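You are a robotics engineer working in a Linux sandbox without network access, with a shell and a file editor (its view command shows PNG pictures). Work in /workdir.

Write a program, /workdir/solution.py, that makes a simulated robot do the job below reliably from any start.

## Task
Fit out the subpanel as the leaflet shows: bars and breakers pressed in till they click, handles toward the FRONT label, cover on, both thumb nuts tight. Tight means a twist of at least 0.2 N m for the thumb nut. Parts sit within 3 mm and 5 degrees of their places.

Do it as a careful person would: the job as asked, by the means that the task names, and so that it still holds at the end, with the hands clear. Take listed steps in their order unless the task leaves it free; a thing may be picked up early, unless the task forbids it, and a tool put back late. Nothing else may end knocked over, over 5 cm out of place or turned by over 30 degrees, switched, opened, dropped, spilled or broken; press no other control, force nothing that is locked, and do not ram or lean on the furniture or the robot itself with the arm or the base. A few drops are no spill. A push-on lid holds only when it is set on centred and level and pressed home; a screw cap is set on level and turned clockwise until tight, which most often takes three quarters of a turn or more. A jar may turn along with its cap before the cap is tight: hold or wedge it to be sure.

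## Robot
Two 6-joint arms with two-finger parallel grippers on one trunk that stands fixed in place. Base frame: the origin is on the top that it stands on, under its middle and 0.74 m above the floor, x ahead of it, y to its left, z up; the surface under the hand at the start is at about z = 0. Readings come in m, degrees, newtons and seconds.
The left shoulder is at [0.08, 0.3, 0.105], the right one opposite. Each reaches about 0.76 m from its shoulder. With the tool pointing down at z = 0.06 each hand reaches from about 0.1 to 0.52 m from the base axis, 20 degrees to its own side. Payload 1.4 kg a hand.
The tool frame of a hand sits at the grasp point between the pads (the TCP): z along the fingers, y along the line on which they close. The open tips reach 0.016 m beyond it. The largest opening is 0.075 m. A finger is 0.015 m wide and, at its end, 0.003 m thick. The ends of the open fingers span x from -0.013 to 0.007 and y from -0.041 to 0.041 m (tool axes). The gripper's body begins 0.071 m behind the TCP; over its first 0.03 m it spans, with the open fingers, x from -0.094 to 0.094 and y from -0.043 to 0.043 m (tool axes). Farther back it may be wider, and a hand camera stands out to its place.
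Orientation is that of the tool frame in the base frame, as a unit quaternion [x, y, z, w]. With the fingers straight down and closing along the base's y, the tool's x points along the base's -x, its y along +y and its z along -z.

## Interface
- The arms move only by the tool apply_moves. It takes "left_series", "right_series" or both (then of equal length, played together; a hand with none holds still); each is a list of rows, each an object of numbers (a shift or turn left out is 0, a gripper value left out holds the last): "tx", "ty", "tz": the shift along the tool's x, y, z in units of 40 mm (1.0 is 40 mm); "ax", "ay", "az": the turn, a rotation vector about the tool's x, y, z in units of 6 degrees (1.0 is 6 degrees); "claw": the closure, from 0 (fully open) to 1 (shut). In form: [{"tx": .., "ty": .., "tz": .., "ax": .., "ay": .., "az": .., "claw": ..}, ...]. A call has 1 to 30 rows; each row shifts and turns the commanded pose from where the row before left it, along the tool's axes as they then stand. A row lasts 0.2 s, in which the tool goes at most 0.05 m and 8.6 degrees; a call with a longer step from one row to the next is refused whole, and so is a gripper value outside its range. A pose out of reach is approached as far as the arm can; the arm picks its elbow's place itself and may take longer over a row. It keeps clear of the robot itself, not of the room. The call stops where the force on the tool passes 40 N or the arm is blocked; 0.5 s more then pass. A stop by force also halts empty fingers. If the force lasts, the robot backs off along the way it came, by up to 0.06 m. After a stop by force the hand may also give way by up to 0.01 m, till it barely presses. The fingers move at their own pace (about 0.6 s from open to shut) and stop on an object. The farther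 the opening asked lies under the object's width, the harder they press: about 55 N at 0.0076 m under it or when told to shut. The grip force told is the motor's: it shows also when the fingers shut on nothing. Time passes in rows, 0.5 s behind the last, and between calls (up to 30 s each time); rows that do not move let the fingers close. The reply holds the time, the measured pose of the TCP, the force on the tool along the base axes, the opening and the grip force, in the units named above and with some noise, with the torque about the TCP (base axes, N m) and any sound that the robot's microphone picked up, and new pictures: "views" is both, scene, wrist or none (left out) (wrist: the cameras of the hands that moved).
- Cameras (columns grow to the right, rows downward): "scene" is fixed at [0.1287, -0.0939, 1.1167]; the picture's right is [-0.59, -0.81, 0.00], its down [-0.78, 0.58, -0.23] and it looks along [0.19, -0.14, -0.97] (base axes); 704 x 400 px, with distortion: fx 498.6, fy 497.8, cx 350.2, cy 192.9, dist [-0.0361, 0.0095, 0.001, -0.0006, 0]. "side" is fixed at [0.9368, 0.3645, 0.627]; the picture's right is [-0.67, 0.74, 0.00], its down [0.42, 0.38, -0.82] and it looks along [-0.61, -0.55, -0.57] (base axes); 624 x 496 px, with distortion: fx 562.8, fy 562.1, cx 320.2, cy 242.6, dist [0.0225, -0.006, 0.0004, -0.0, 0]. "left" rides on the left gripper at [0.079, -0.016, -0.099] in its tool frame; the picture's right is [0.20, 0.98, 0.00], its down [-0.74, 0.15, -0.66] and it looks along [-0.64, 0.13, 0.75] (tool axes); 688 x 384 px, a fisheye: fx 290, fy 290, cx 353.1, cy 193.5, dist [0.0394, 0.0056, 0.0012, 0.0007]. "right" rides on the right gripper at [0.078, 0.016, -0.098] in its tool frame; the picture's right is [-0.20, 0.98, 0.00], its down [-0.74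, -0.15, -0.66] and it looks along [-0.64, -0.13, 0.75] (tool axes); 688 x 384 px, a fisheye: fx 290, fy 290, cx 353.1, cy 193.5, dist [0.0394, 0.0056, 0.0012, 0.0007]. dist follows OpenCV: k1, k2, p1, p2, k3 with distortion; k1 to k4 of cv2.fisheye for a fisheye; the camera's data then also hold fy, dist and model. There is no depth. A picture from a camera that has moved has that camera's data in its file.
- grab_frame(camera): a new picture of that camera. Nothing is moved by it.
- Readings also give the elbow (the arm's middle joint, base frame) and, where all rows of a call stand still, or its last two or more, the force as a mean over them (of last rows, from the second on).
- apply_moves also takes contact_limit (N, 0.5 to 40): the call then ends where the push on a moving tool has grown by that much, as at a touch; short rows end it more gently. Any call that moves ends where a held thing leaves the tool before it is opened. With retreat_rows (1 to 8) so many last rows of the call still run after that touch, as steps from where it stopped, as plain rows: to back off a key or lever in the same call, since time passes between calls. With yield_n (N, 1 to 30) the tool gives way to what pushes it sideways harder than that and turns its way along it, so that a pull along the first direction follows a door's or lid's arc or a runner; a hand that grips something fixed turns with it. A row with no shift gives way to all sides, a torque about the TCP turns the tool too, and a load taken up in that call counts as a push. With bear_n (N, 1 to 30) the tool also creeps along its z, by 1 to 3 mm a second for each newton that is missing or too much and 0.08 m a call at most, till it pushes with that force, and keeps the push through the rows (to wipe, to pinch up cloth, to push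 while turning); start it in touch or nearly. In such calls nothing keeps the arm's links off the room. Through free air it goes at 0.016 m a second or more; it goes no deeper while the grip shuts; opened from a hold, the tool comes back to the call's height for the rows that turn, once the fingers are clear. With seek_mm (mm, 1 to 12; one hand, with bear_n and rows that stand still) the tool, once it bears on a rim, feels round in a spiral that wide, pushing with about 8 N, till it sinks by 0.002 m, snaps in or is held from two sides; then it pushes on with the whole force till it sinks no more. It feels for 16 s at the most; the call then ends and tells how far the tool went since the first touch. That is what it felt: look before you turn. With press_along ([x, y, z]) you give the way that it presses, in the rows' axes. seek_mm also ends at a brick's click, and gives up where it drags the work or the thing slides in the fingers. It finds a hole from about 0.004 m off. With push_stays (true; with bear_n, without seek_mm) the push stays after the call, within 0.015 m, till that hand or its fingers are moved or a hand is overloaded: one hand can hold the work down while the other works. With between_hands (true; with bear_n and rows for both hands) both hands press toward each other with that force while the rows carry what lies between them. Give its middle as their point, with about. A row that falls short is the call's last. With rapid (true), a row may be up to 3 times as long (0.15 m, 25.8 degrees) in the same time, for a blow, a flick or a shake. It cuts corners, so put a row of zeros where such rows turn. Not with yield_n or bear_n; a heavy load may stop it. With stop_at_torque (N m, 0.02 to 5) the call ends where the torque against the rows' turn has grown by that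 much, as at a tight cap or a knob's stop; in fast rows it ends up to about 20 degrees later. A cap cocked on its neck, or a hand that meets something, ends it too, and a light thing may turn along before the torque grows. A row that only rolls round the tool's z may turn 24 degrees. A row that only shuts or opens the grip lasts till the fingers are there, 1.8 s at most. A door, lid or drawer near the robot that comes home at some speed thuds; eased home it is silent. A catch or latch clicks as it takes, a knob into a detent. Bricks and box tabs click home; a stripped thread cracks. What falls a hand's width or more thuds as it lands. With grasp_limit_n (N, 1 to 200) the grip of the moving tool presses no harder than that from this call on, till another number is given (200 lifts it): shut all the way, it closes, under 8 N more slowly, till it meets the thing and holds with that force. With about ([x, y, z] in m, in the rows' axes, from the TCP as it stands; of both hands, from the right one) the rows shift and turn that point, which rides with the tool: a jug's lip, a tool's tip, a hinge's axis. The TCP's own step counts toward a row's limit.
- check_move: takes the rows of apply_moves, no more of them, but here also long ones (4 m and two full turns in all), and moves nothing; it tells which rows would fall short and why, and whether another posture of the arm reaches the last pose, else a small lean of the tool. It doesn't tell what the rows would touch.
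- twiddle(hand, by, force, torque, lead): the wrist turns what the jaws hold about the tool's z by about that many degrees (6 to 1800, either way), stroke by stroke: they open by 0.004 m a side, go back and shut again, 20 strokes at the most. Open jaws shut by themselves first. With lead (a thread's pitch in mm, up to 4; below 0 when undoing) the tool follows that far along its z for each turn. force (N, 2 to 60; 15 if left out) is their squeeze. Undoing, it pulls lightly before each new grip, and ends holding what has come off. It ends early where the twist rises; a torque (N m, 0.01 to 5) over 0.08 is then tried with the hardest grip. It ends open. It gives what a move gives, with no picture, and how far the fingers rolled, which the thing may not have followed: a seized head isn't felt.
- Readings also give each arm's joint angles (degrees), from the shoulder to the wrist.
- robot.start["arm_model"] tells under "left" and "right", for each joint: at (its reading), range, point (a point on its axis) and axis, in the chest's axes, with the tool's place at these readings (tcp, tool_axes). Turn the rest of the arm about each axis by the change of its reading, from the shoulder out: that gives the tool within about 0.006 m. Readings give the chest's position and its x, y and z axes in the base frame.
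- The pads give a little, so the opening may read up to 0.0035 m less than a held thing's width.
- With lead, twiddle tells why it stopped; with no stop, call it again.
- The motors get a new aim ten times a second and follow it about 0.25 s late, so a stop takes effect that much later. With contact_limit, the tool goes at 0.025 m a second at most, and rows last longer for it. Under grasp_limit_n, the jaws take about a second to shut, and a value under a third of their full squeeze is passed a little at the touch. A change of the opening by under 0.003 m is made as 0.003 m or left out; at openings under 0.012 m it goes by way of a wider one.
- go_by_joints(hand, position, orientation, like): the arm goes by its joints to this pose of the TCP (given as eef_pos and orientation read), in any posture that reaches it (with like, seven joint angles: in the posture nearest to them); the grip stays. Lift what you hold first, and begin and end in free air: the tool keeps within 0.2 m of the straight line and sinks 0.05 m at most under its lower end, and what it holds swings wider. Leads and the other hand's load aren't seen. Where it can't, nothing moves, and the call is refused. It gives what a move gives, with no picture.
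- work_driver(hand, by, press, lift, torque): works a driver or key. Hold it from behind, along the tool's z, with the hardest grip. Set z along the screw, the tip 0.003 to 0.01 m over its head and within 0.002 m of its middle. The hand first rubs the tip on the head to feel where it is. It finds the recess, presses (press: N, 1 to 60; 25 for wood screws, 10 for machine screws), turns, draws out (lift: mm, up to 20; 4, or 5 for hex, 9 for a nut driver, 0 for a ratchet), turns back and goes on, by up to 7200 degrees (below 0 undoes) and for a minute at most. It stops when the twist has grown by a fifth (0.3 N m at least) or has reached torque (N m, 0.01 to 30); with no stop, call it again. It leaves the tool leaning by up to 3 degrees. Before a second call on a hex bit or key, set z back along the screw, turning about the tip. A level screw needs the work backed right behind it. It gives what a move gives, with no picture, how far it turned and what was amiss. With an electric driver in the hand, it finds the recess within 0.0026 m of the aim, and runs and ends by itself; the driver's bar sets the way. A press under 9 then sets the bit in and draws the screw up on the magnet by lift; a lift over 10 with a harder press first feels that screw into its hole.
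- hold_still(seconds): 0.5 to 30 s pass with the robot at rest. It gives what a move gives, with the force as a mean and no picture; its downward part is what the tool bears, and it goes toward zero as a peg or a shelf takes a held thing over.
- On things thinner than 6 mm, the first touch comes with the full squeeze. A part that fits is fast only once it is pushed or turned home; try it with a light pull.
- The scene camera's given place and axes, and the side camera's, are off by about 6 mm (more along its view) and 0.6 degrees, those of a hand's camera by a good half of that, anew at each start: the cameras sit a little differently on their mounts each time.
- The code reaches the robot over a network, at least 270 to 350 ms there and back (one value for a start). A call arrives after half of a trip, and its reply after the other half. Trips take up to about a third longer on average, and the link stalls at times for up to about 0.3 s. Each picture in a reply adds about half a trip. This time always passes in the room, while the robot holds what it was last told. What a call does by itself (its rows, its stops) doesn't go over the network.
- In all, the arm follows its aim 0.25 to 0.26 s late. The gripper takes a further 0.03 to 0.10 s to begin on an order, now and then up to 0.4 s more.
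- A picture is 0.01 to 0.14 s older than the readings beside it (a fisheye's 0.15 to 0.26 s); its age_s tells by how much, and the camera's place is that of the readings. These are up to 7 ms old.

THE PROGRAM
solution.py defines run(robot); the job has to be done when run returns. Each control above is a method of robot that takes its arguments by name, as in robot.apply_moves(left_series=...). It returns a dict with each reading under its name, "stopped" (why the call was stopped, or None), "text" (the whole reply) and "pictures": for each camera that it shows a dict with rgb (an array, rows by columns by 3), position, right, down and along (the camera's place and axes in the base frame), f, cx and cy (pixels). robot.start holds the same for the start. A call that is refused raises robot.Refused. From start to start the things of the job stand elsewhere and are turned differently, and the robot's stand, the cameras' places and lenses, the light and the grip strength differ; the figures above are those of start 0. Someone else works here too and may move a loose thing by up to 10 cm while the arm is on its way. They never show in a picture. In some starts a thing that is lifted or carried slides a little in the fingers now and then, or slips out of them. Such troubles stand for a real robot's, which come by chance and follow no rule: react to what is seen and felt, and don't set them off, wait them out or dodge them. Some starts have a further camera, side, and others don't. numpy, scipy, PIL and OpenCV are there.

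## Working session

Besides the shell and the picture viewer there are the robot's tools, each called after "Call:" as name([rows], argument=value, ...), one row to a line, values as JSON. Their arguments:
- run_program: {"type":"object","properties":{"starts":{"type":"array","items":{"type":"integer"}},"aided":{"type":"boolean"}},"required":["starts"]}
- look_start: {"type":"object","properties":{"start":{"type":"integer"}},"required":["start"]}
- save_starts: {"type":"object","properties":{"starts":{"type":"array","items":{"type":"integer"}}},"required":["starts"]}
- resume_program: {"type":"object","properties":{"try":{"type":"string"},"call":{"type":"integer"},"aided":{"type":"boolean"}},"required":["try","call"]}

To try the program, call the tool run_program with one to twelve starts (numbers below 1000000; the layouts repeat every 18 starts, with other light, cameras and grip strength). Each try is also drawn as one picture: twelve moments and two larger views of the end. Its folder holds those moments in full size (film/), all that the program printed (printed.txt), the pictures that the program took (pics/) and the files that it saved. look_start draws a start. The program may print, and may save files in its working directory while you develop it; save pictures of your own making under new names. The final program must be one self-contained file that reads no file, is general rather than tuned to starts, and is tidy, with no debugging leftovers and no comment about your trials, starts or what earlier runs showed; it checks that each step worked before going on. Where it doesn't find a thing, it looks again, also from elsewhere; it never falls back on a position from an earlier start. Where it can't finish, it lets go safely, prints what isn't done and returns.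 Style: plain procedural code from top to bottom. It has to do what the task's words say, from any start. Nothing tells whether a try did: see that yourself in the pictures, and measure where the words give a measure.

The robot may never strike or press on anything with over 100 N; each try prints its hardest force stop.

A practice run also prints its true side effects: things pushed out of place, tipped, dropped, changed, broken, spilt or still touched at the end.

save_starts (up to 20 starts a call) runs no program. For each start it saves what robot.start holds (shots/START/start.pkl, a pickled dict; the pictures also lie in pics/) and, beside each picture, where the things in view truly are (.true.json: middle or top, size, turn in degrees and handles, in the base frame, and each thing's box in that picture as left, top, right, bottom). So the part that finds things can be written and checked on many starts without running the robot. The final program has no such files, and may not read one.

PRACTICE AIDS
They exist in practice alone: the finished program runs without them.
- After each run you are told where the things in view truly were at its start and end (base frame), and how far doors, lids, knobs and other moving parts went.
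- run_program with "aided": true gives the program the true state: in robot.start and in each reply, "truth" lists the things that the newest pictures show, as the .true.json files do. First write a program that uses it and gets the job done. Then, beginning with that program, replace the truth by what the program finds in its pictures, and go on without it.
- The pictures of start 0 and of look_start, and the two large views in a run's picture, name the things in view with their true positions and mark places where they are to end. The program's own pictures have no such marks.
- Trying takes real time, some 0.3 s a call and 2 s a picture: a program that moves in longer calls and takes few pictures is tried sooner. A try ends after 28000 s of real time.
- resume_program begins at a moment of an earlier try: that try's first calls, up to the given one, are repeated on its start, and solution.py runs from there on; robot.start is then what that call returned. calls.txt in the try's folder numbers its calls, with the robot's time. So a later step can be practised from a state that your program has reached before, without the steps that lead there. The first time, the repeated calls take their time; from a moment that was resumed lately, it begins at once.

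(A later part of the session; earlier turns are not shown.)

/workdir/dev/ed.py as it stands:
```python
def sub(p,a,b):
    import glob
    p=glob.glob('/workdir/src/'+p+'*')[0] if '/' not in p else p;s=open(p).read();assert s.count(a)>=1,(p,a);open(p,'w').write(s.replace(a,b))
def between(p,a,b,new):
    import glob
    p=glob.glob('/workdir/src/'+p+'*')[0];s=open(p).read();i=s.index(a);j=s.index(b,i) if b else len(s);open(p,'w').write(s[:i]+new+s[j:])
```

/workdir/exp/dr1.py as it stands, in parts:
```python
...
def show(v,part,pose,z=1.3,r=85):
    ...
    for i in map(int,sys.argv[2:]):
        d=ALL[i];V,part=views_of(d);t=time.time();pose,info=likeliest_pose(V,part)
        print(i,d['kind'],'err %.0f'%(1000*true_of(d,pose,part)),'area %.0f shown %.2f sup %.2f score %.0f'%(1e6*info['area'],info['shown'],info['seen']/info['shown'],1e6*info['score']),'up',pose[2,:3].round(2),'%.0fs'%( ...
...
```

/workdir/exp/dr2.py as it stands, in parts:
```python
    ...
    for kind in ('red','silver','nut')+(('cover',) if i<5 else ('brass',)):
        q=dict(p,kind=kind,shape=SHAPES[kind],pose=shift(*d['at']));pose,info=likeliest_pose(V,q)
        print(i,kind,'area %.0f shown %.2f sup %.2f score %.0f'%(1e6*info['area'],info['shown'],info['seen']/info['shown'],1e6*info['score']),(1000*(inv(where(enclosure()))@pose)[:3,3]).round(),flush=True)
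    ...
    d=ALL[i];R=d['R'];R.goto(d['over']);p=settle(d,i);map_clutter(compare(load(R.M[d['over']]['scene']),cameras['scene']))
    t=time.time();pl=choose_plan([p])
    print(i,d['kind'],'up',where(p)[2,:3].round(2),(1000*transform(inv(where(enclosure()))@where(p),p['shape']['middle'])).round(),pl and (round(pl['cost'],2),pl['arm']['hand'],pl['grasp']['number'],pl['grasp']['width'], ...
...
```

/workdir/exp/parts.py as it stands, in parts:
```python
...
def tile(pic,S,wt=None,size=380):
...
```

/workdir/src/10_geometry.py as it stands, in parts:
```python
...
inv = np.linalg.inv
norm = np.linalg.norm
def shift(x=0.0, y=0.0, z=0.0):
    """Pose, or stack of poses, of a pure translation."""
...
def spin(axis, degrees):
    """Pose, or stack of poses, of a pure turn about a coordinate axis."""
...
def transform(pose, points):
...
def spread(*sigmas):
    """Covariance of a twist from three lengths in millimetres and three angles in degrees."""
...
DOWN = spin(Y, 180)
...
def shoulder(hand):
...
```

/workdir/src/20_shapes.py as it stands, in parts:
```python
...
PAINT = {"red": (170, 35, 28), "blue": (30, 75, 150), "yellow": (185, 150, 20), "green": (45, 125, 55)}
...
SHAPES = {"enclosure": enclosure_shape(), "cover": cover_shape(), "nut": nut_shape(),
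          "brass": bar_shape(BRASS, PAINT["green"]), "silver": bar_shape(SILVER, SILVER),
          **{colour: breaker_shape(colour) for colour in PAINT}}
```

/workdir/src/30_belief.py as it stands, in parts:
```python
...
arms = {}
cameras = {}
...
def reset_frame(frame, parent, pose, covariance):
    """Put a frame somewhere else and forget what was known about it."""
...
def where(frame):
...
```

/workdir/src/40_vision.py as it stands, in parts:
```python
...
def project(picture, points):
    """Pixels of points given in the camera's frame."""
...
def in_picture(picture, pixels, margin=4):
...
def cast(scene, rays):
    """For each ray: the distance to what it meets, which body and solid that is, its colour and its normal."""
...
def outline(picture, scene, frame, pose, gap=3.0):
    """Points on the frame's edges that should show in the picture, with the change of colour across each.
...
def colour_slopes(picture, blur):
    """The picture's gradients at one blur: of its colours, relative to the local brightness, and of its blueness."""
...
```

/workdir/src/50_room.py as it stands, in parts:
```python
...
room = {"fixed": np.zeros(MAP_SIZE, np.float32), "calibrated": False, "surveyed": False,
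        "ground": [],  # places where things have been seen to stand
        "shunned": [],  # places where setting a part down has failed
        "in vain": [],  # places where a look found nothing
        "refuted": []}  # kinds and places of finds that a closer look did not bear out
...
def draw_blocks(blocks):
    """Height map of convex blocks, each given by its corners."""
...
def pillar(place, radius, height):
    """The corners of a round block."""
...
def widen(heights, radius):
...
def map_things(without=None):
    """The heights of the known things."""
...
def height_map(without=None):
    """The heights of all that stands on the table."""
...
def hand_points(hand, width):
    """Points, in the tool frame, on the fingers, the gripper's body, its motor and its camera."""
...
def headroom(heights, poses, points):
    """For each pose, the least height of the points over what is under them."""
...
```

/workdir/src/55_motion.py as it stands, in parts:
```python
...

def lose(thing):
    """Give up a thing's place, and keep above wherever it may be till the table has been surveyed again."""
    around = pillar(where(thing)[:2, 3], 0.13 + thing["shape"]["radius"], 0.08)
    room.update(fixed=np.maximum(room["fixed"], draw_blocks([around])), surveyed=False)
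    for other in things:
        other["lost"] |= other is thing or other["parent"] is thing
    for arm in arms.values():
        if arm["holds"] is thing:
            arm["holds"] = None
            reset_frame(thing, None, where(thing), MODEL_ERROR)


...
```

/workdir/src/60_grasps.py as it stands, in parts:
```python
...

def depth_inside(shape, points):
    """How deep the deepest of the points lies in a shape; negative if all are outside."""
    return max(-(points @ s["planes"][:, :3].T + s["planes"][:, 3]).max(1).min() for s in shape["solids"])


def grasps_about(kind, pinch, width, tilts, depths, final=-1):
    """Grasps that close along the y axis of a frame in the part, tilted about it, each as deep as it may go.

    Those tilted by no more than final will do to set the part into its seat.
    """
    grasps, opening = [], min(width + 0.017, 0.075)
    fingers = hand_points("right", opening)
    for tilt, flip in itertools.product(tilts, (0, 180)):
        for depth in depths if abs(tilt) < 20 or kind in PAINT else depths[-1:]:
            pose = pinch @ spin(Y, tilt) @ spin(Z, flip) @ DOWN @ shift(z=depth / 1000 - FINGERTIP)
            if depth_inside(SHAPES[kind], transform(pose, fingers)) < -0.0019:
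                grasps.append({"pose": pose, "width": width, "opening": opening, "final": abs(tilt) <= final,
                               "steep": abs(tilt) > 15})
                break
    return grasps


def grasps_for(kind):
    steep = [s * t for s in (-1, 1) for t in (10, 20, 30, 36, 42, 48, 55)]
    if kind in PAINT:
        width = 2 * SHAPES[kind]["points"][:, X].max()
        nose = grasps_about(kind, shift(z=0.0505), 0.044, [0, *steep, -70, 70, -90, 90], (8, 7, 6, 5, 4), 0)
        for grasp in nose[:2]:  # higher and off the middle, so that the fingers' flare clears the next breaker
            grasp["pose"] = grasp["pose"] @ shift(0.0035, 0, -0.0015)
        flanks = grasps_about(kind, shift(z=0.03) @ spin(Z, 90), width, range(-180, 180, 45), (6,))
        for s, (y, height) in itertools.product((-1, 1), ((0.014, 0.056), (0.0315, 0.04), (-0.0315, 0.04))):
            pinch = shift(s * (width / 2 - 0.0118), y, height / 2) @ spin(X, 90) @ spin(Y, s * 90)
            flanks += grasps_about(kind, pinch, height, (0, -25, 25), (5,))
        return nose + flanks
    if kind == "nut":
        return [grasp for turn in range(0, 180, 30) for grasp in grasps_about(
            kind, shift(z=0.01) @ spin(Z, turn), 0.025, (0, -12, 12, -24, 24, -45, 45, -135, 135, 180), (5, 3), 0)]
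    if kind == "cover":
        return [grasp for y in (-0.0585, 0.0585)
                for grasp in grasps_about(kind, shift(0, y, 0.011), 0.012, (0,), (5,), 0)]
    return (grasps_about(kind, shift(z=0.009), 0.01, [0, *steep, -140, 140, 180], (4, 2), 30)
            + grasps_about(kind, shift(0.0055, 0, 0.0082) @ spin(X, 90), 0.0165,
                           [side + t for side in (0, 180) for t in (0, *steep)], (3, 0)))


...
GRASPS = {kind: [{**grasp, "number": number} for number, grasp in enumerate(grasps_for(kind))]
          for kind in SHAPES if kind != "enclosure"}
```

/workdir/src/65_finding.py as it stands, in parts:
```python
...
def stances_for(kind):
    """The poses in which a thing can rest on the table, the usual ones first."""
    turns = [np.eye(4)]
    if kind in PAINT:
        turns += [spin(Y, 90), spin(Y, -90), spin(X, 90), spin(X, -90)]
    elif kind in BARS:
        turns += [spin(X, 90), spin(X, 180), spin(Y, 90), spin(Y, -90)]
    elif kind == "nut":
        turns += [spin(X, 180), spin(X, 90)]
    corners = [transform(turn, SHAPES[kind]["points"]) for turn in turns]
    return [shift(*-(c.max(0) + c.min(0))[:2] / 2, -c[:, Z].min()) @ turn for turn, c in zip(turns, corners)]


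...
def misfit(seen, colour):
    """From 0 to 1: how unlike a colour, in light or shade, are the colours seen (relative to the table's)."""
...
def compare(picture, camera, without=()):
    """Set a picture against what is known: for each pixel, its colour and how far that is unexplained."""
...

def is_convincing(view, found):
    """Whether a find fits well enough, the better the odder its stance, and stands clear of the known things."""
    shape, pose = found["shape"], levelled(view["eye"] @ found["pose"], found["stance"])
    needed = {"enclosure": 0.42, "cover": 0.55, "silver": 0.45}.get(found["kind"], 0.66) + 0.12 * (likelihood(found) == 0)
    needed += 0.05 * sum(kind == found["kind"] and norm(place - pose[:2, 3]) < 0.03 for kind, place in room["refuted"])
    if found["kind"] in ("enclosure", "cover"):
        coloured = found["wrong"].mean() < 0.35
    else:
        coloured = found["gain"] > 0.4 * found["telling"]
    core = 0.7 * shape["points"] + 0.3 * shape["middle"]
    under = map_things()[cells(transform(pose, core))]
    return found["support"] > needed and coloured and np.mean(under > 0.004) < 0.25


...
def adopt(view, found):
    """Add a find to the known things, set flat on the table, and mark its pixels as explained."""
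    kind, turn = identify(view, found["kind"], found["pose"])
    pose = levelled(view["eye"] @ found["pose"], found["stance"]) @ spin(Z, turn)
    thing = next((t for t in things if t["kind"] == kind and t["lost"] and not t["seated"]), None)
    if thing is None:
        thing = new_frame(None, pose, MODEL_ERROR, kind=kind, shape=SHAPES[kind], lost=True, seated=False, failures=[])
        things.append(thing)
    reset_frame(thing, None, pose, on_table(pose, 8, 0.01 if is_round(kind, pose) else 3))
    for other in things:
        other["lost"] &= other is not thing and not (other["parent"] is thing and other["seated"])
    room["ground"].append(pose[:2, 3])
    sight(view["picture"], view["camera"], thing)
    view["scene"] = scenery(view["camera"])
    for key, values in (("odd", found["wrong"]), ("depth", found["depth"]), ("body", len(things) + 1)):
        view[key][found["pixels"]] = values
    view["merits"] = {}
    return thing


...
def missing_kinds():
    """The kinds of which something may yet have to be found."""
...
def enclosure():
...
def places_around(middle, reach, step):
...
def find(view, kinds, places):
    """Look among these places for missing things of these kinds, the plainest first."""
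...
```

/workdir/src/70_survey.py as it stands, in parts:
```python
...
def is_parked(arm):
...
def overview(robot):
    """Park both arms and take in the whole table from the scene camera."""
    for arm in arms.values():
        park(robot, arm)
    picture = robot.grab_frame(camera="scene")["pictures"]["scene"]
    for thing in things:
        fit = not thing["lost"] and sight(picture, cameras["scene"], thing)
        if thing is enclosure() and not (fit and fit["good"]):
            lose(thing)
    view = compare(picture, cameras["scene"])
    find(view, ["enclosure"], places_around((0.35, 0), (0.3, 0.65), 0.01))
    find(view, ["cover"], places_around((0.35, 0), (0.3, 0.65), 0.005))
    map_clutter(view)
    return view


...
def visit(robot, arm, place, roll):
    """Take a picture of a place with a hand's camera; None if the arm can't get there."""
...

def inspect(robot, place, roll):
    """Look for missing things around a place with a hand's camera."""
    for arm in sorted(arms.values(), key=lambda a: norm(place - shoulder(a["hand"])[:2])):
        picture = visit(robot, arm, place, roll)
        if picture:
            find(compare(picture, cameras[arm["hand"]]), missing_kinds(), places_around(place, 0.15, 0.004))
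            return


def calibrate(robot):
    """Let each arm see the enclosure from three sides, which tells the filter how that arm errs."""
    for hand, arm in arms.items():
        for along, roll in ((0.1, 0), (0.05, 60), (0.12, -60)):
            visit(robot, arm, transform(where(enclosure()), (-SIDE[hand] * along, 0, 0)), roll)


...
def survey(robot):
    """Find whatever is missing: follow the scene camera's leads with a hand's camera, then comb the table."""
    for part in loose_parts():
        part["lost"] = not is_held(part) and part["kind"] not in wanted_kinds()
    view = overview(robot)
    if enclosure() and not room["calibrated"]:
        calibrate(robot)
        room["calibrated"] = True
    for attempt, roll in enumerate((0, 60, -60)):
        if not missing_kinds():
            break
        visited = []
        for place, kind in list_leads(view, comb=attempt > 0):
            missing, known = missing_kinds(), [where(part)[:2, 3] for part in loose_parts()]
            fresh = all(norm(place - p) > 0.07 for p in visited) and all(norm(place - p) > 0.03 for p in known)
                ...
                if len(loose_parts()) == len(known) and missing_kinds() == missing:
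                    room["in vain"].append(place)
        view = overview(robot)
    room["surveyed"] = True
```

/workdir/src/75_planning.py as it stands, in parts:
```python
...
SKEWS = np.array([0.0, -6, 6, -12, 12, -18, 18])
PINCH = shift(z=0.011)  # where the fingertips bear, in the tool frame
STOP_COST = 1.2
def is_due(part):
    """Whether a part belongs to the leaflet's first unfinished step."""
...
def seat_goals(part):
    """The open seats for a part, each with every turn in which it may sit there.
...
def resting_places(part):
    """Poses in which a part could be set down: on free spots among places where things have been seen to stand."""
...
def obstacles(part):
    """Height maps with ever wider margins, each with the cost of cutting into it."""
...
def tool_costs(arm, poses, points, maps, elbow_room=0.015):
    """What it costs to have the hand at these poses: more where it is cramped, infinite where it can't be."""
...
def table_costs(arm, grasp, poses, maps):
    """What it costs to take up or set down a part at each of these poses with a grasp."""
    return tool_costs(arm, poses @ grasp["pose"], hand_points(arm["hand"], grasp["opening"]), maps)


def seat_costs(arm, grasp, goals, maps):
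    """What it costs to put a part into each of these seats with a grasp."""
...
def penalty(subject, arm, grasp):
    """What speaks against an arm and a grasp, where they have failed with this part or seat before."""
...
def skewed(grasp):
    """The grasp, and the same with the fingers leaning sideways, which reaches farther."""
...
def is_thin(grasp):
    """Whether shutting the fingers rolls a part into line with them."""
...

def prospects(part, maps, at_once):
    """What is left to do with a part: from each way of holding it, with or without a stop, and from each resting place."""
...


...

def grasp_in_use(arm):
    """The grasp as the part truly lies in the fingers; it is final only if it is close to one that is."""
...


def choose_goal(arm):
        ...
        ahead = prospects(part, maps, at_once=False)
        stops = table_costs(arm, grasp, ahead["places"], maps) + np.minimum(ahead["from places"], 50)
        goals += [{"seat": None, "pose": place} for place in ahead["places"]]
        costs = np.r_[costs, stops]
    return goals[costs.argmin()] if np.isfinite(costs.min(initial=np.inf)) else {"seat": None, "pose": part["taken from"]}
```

```bash
cd /workdir && cat > src/67_fallen.py <<'E'
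# ---------------------------------------------------------------- finding a part that has fallen onto other things
# It may lie in any pose, so many poses are tried, and improved, against several views at once.

def aspect(picture, shape, turn, random):
    """How a shape looks when turned so: points on its faces, with colour and area, and points on its edges."""
    distance = 0.15 + 2 * shape["radius"]
    pose = shift(z=distance) @ turn @ shift(*-shape["middle"])
    frame, background = {"shape": shape}, {"table": shift(z=9.0) @ DOWN, "bodies": []}
    rays = np.c_[random.uniform(-1, 1, (2500, 2)) * shape["radius"], np.full(2500, distance)]
    rays /= norm(rays, axis=1, keepdims=True)
    depth, body, _, colour, _ = cast({**background, "bodies": [(frame, pose)]}, rays)
    hits = np.flatnonzero(body == 0)
    share = (colour[hits, :1] == colour[hits, 0]).sum(1) ** 0.5
    chosen = random.choice(len(hits), 48, p=1 / share / (1 / share).sum())
    areas = share[chosen] / share[chosen].sum() * 4 * len(hits) / len(rays)
    chosen, edges = hits[chosen], outline(picture, background, frame, pose, 1.5)
    rim = random.choice(len(edges["points"]), 64, len(edges["points"]) < 64)
    return {"way": turn[Z, :3], "faces": transform(inv(pose), rays[chosen] * depth[chosen, None]), "areas": areas,
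            "colours": colour[chosen], "edges": edges["points"][rim], "across": edges["across"][rim] @ turn[:2, :3],
            "length": len(edges["points"]) * 1.5 * distance / picture["f"] / shape["radius"]}


def aspects_of(picture, shape):
    """The aspects of a shape from all round, with its colours numbered. Areas and lengths go by its radius."""
    random, steps = np.random.default_rng(0), np.arange(0.5, 160)
    turns = spin(X, np.degrees(np.arccos(1 - steps / 80))) @ spin(Z, 137.5 * steps)
    every = [aspect(picture, shape, turn, random) for turn in turns]
    aspects = {key: np.array([one[key] for one in every]) for key in every[0]}
    palette, numbers = np.unique(aspects["colours"].reshape(-1, 3), axis=0, return_inverse=True)
    return {**aspects, "palette": palette, "colours": numbers.reshape(len(turns), -1), "shape": shape}


def blurred(view, palette, blur):
    """A view with the merit of each colour, and the slope of the brightness, at every pixel and at this blur."""
    merits = [(view["odd"] - 1.6 * misfit(view["seen"], colour)) * view["shown"] for colour in palette]
    merits = [cv2.GaussianBlur(np.float32(sharp).reshape(view["size"]), (0, 0), blur / 2).ravel() for sharp in merits]
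    slopes = colour_slopes({"rgb": view["picture"]["rgb"]}, blur).reshape(-1, 2, 4)[..., :3].sum(-1)
    return {**view, "merits": np.array(merits), "slopes": slopes}


def meet_view(view, points):
    """The pixels of points given in the camera's frame, their numbers in the view, and which of them would show."""
    pixels = project(view["picture"], points)
    numbers = np.where(in_picture(view["picture"], pixels, 1), np.rint(pixels).astype(int) @ (1, view["size"][1]), 0)
    return pixels, numbers, view["shown"][numbers] & (norm(points, axis=-1) < view["depth"][numbers] + 0.004)


def agreement(view, aspects, poses):
    """For each pose of a part: how far its colours explain a blurred view, and its edges are found there."""
    poses = inv(view["eye"]) @ poses
    ways = np.einsum("ki,kij->kj", transform(poses, [aspects["shape"]["middle"]])[:, 0], poses[:, :3, :3])
    k = (ways @ aspects["way"].T).argmax(1)
    _, numbers, shows = meet_view(view, transform(poses, aspects["faces"][k]))
    explained = (view["merits"][aspects["colours"][k], numbers] * shows * aspects["areas"][k]).sum(1)
    pixels, numbers, shows = meet_view(view, transform(poses, aspects["edges"][k]))
    across = project(view["picture"], transform(poses, aspects["edges"][k] + 0.001 * aspects["across"][k])) - pixels
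    slopes = view["slopes"][numbers]
    sharpness = np.abs((slopes * across).sum(-1)) / (norm(across, axis=-1) + 1e-9)
    found = np.minimum(sharpness / 0.3, 1) * (sharpness / (norm(slopes, axis=-1) + 1e-9)) ** 4
    return explained + ((0.14 * found - 0.04) * shows).mean(1) * aspects["length"][k]


def pose_scores(views, aspects, poses):
    return np.concatenate([np.mean([agreement(view, aspects, some) for view in views], 0)
                           for some in np.array_split(poses, len(poses) // 1000 + 1)])


def random_turns(random, sigmas):
    """Pure turns, each by a random rotation vector of about this size in degrees."""
    turns = np.tile(np.eye(4), (len(sigmas), 1, 1))
    turns[:, :3, :3] = Rotation.from_rotvec(random.normal(size=(len(sigmas), 3)) * sigmas, degrees=True).as_matrix()
    return turns


def first_poses(views, aspects, part, place, random):
    """Poses around a place that rest on what is known there.

    Some are any way round, with the part's most telling colour where the views show it; some are much as it last was.
    """
    colour = PAINT.get(part["kind"], part["shape"]["solids"][0]["colour"])
    spots = places_around(place, 0.14, 0.004)
    spots = np.concatenate([np.c_[spots, np.full(len(spots), z)] for z in np.arange(0.002, 0.12, 0.004)])
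    votes = np.zeros(len(spots))
    for view in views:
        _, numbers, shows = meet_view(view, transform(inv(view["eye"]), spots))
        votes += np.maximum(blurred(view, [colour], 3)["merits"][0, numbers], -0.3) * shows
    spots, marks = spots[np.argsort(-votes)], aspects["faces"][(aspects["palette"][aspects["colours"]] == colour).all(-1)]
    points, heights = random.choice(aspects["faces"].reshape(-1, 3), 150), map_things()
    lowest, highest, poses = -widen(-heights, 0.004), widen(heights, 0.008), []
    for _ in range(20):
        marked = (shift(*spots[(600 * random.random(2000) ** 2).astype(int)].T)
                  @ random_turns(random, np.full((2000, 3), 500)) @ shift(*-random.choice(marks, 2000).T))
        poses += [marked[(headroom(lowest, marked, points) > -0.007) & (headroom(highest, marked, points) < 0.008)]]
        moves = shift(*(place - where(part)[:2, 3] + 0.05 * random.normal(size=(400, 2))).T)
        poses += [moves @ where(part) @ random_turns(random, np.tile((18, 8, 15), (400, 1)))]
        poses[-1][:, Z, 3] -= headroom(heights, poses[-1], points)
    return np.concatenate(poses)


def likeliest_pose(views, part, place):
    """The pose of a lost part, around a place, that suits the views best; and its score."""
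    random, shape = np.random.default_rng(len(room["refuted"])), part["shape"]
    aspects = aspects_of(views[-1]["picture"], shape)
    poses = first_poses(views, aspects, part, place, random)
    for count, variants, rounds, blur in ((400, 8, 4, 5), (130, 12, 6, 3), (40, 20, 8, 2), (10, 40, 10, 1.3)):
        soft = [blurred(view, aspects["palette"], blur) for view in views]
        poses = poses[np.argsort(-pose_scores(soft, aspects, poses))[:count]]
        for _ in range(rounds):
            sizes = 0.0012 * blur * random.random((count * variants, 1)) * (random.random((count * variants, 6)) < 0.5)
            sizes[::variants] = 0
            pivots = shift(*random.choice(shape["points"], len(sizes)).T)
            turns = pivots @ random_turns(random, np.degrees(sizes[:, 3:] / shape["radius"])) @ inv(pivots)
            tries = np.repeat(poses, variants, 0) @ shift(*random.normal(0, sizes[:, :3]).T) @ turns
            scores = pose_scores(soft, aspects, tries).reshape(count, variants)
            poses = tries[np.arange(count) * variants + scores.argmax(1)]
    return poses[scores.max(1).argmax()], scores.max()


E
python - <<'E'
exec(open('/workdir/dev/ed.py').read())
# ---- survey
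sub('70_','''        if thing is enclosure() and not (fit and fit["good"]):
''','''        if thing is enclosure() and not (fit and fit["good"]) and "cover" not in missing_kinds():
''')
between('70_','def inspect','def calibrate','''def view_of(robot, place, roll):
    """A view of a place from the camera of the nearest hand that can get there, or None."""
    for arm in sorted(arms.values(), key=lambda a: norm(place - shoulder(a["hand"])[:2])):
        picture = visit(robot, arm, place, roll)
        if picture:
            return compare(picture, cameras[arm["hand"]])
    return None


def inspect(robot, place, roll):
    """Look for missing things on the table around a place."""
    view = view_of(robot, place, roll)
    if view:
        find(view, missing_kinds(), places_around(place, 0.15, 0.004))


def recover(robot, whole, part, place):
    """Look from all sides for a lost part that may lie on or against other things around a place."""
    for _ in range(2):
        keep_above(place, 0.15)
        views = [whole]
        for view in filter(None, (view_of(robot, place, roll) for roll in (0, 70, -70, 130, -130))):
            views.append({key: view[key] for key in ("picture", "eye", "size", "shown", "depth", "seen", "odd")})
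        pose, score = likeliest_pose(views, part, place)
        if len(views) > 2 and score > 0.5 + 0.1 * times_refuted(part["kind"], pose):
            reset_frame(part, None, pose, spread(2, 2, 2, 3, 3, 3))
            part.update(lost=False, fallen=True)
        if not part["lost"] or norm(pose[:2, 3] - place) < 0.04:
            return
        place = pose[:2, 3]


''')
sub('70_','''                    room["in vain"].append(place)
        view = overview(robot)
''','''                    room["in vain"].append(place)
        for part in things:
            if part["lost"] and not part["seated"] and part["kind"] in missing_kinds() and enclosure():
                inside = transform(where(enclosure()), (0.18 * attempt - 0.27, 0, 0))
                recover(robot, view, part, (inside if attempt else where(part)[:3, 3])[:2])
        view = overview(robot)
''')
sub('55_','''def lose(thing):
    """Give up a thing's place, and keep above wherever it may be till the table has been surveyed again."""
    around = pillar(where(thing)[:2, 3], 0.13 + thing["shape"]["radius"], 0.08)
    room.update(fixed=np.maximum(room["fixed"], draw_blocks([around])), surveyed=False)
''','''def keep_above(place, radius):
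    """Leave room for a stray part around a place till the table has been surveyed again."""
    room.update(fixed=np.maximum(room["fixed"], draw_blocks([pillar(place, radius, 0.1)])), surveyed=False)


def lose(thing):
    """Give up a thing's place."""
    keep_above(where(thing)[:2, 3], 0.13 + thing["shape"]["radius"])
''')
sub('65_','''def is_convincing(''','''def times_refuted(kind, pose):
    return sum(other == kind and norm(place - pose[:2, 3]) < 0.03 for other, place in room["refuted"])


def is_convincing(''')
sub('65_','''0.05 * sum(kind == found["kind"] and norm(place - pose[:2, 3]) < 0.03 for kind, place in room["refuted"])''','''0.05 * times_refuted(found["kind"], pose)''')
sub('65_','''    for other in things:
        other["lost"] &= other is not thing''','''    thing["fallen"] = False
    for other in things:
        other["lost"] &= other is not thing''')
sub('65_','turns += [spin(X, 180), spin(X, 90)]','turns += [spin(X, 180), spin(Y, 90)]')
# ---- grasps
between('60_','def depth_inside','def grasps_about','''def depths_inside(shape, points):
    """How deep each point lies in a shape; negative outside."""
    return np.max([-(points @ s["planes"][:, :3].T + s["planes"][:, 3]).max(-1) for s in shape["solids"]], 0)


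''')
sub('60_','depth_inside(SHAPES[kind], transform(pose, fingers)) <','depths_inside(SHAPES[kind], transform(pose, fingers)).max() <')
between('60_','''        return [grasp for turn in range(0, 180, 30)''','''    if kind == "cover":''','''        return (grasps_about(kind, shift(z=0.01), 0.025, (0, -12, 12, -24, 24, -48, 48, -90, 90), (5, 3), 0)
                + grasps_about(kind, shift(z=0.01), 0.025, (-138, 138, 180), (0,)))
''')
# ---- planning
sub('75_','''    return tool_costs(arm, poses @ grasp["pose"], hand_points(arm["hand"], grasp["opening"]), maps)
''','''    tools, points = poses @ grasp["pose"], hand_points(arm["hand"], grasp["opening"])
    return tool_costs(arm, tools.reshape(-1, 4, 4), points, maps).reshape(tools.shape[:-2])
''')
between('75_','def prospects','def grasp_in_use','''def leaning(part, poses, lean):
    """Poses on the table in which a part is tipped by so much, and drops back when it is let go."""
    poses = poses @ shift(*part["shape"]["middle"]) @ spin(Y, lean) @ shift(*-part["shape"]["middle"])
    return shift(z=-transform(poses, part["shape"]["points"])[..., Z].min(-1)) @ poses


def prospects(part, maps, at_once):
    """What is left to do with a part: from each way of holding it, with or without a stop, and from each stop.

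    The hand can't turn a nut by a whole quarter on the table, so a nut may be let go a little short of its stance.
    """
    goals = seat_goals(part)
    ways = [(arm, grasp) for arm in arms.values() for grasp in GRASPS[part["kind"]] if grasp["final"] or not at_once]
    places = np.zeros((0, 4, 4)) if at_once else resting_places(part)
    leans = np.array([0, -15, 15] if part["kind"] == "nut" else [0])
    stops = np.concatenate([leaning(part, places, lean) for lean in leans])
    resting = np.array([table_costs(arm, grasp, stops, maps) for arm, grasp in ways])
    onward = seating = np.array([seat_costs(arm, grasp, goals, maps).min(initial=np.inf) for arm, grasp in ways])
    for _ in range(4):
        from_places = (resting[:, :len(places)] + onward[:, None]).min(0)
        from_stops = (STOP_COST + from_places + np.abs(leans)[:, None] / 30).ravel()
        stopping = (resting + from_stops).min(1, initial=np.inf)
        onward = np.minimum(seating, stopping)
    return {"ways": ways, "seating": seating, "stopping": stopping, "stops": stops, "from stops": from_stops}


def plan_for(part, at_once):
    """The cheapest way to begin with a part: its arm, its grasp, how the fingers lean and, for a nut, from which side."""
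    maps = obstacles(part)
    ahead = prospects(part, maps, at_once)
    sides = spin(Z, np.arange(0.0, 360, 15 if part["kind"] == "nut" else 360))
    totals = []
    for (arm, grasp), seating, stopping in zip(ahead["ways"], ahead["seating"], ahead["stopping"]):
        straight = (is_thin(grasp) | (np.abs(SKEWS) < 10)) & is_due(part)
        taking = table_costs(arm, {**grasp, "pose": skewed(grasp)}, where(part) @ sides[:, None], maps)
        totals.append(taking + np.abs(SKEWS) / 12 + penalty(part, arm, grasp) + 0.3 * is_parked(arm)
                      + np.where(straight, min(seating, stopping), stopping))
    way, side, skew = np.unravel_index(np.argmin(totals), np.shape(totals))
    arm, grasp = ahead["ways"][way]
    return {"cost": np.min(totals), "part": part, "arm": arm, "grasp": grasp, "approach": skewed(grasp)[skew],
            "side": sides[side]}


def makeshift_plan(part):
    """For a part so hemmed in that no grasp fits: one that is shifted, leaned and narrowed till it all but does."""
    random, shape = np.random.default_rng(len(part["failures"]) + len(room["refuted"])), part["shape"]
    maps = obstacles(part)
    ahead, heights, plans = prospects(part, maps, at_once=False), height_map(part), []
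    for ((arm, grasp), stopping), play in itertools.product(zip(ahead["ways"], ahead["stopping"]), (0.008, 0.012, 0.017)):
        changes = random.normal(size=(4, 200)) * random.random(200)
        x, z, tilt, skew = changes * np.c_[[shape["radius"] / 2, shape["radius"] / 3, 20, 35 if is_thin(grasp) else 12]]
        pinches = grasp["pose"] @ PINCH @ shift(x, 0, z) @ spin(Y, tilt)
        pads = transform(pinches, np.outer((-1, 1), (0, grasp["width"] / 2 - 0.003, 0)))
        poses = (pinches @ spin(X, skew) @ inv(PINCH))
        grasp = {**grasp, "opening": min(grasp["width"] + play, 0.075)}
        points, hold = hand_points(arm["hand"], grasp["opening"]), depths_inside(shape, pads).min(1)
        costs = tool_costs(arm, where(part) @ poses, points, maps[2:]) + np.where(hold > -0.001, -400 * np.minimum(hold, 0.003), np.inf)
        for k in np.flatnonzero(np.isfinite(costs + stopping)):
            tool = where(part) @ poses[k, None]
            gaps = [min(headroom(h, tool, points)[0], 0.002) for h in (heights, maps[0][0])]
            clear = -depths_inside(shape, transform(poses[k], points)).max()
            if clear > 0.004 and gaps[0] > -0.004:
                cost = (costs[k] + norm(changes[:, k]) / 2 + stopping / 4 + penalty(part, arm, grasp)
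                        - 500 * gaps[0] - 100 * max(gaps[1], -0.015) - 300 * min(clear, 0.008))
                plans.append({"cost": cost, "part": part, "arm": arm, "grasp": grasp, "approach": poses[k], "side": np.eye(4)})
    return min(plans, key=lambda plan: plan["cost"], default=None)


def choose_plan(parts):
    """The plan to follow next for one of these parts; None if no hand can get at any of them."""
    for at_once, limit in ((True, STOP_COST + 0.3), (False, np.inf)):
        best = min((plan_for(part, at_once) for part in parts), key=lambda plan: plan["cost"], default=None)
        if best and best["cost"] < limit:
            return best
    return None


''')
sub('75_','''        stops = table_costs(arm, grasp, ahead["places"], maps) + np.minimum(ahead["from places"], 50)
        goals += [{"seat": None, "pose": place} for place in ahead["places"]]
        costs = np.r_[costs, stops]
''','''        goals += [{"seat": None, "pose": stop} for stop in ahead["stops"]]
        costs = np.r_[costs, table_costs(arm, grasp, ahead["stops"], maps) + np.minimum(ahead["from stops"], 50)]
''')
E
sed -i 's/pose,info=likeliest_pose(V,part)/pose,score=likeliest_pose(V,part,where(part)[:2,3])/; s/,'"'"'area %.0f shown %.2f sup %.2f score %.0f'"'"'%(1e6\*info\[.area.\],info\[.shown.\],info\[.seen.\]\/info\[.shown.\],1e6\*info\[.score.\])/,round(score,2)/' exp/dr1.py exp/dr2.py
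sed -i 's/pose,info=likeliest_pose(V,q)/pose,score=likeliest_pose(V,q,where(q)[:2,3])/; s/from places'"'"'\]/from stops'"'"']/g; s/A\[.places.\]/A["stops"]/g; s/t=time.time();pl=choose_plan(\[p\])/t=time.time();pl=choose_plan([p]) or makeshift_plan(p)/; s/R.goto(d\[.over.\]);p=settle(d,i);map_clutter/R.goto(d["over"]);p=settle(d,i);things[0]["lost"]=False;map_clutter/' exp/dr2.py
export OMP_NUM_THREADS=1; python exp/dr1.py v/m1.png 0 1 2 4 8 13 14 16 17 18 > /tmp/a.txt 2>&1 & python exp/dr2.py plan 0 1 2 14 16 18 20 > /tmp/b.txt 2>&1; wait; cat /tmp/a.txt /tmp/b.txt | tail -30
```

```text
0 brass err 5 1.26 up [ 0.07  0.7  -0.71] 10s
1 silver err 7 0.8 up [0.1  0.96 0.24] 9s
2 nut err 6 3.07 up [ 0.17  0.04 -0.99] 9s
4 yellow err 3 0.75 up [-0.99 -0.01 -0.13] 9s
8 blue err 4 0.92 up [-0.04 -0.73  0.68] 11s
13 blue err 3 0.64 up [-1.    0.    0.02] 9s
14 yellow err 3 0.93 up [-0.08 -0.99  0.15] 10s
16 cover err 17 0.91 up [ 0.02 -0.24  0.97] 9s
17 cover err 8 0.78 up [-0.14 -0.23  0.96] 9s
18 nut err 375 3.02 up [-0.02  0.07 -1.  ] 9s
0 brass up [ 0.07  0.7  -0.71] [-103.   -2.   22.] (np.float64(-1.66), 'left', 34, 0.01, 28) 3s
1 silver up [0.11 0.93 0.36] [ 51. -28.  16.] (np.float64(-0.98), 'left', 83, 0.0165, 18) 3s
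2 nut up [0.17 0.26 0.95] [-8. 21. 17.] (np.float64(3.71), 'left', 0, 0.025, 12) 1s
14 yellow up [-0.09 -0.99  0.13] [-140.   64.   42.] (np.float64(-3.42), 'left', 41, np.float64(0.023600000000000003), 2) 4s
16 cover up [ 0.03 -0.24  0.97] [ 7. 38. 78.] (np.float64(0.79), 'right', 1, 0.012, 0) 0s
18 nut up [ 0.06  0.02 -1.  ] [-81. -65.  62.] (np.float64(6.33), 'left', 22, 0.025, 0) 1s
20 nut up [-0.04  0.02  1.  ] [-96.  63.  64.] (np.float64(0.43), 'right', 0, 0.025, 0) 0s
```

```bash
cd /workdir; ls; wc -l src/*.py; cat build.py; cat dev/ed.py
```

```text
build.py
crop.py
dev
exp
mont.py
pics
runs
shots
solution.py
src
start0
tr.py
v
   153 src/10_geometry.py
   125 src/20_shapes.py
   183 src/30_belief.py
   271 src/40_vision.py
   192 src/50_room.py
   171 src/55_motion.py
    68 src/60_grasps.py
   324 src/65_finding.py
   118 src/67_fallen.py
   191 src/70_survey.py
   226 src/75_planning.py
   330 src/80_handling.py
    94 src/90_main.py
  2446 total
import sys,glob
parts=[open(f).read() for f in sorted(glob.glob('/workdir/src/*.py'))]
text=''.join(parts).rstrip()+'\n'
for f in sys.argv[1:]: text+='\n\n'+open('/workdir/dev/'+f+'.py').read()
open('/workdir/solution.py','w').write(text);compile(text,'solution.py','exec');print(len(text.splitlines()),'lines')
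def sub(p,a,b):
    import glob
    p=glob.glob('/workdir/src/'+p+'*')[0] if '/' not in p else p;s=open(p).read();assert s.count(a)>=1,(p,a);open(p,'w').write(s.replace(a,b))
def between(p,a,b,new):
    import glob
    p=glob.glob('/workdir/src/'+p+'*')[0];s=open(p).read();i=s.index(a);j=s.index(b,i) if b else len(s);open(p,'w').write(s[:i]+new+s[j:])
```

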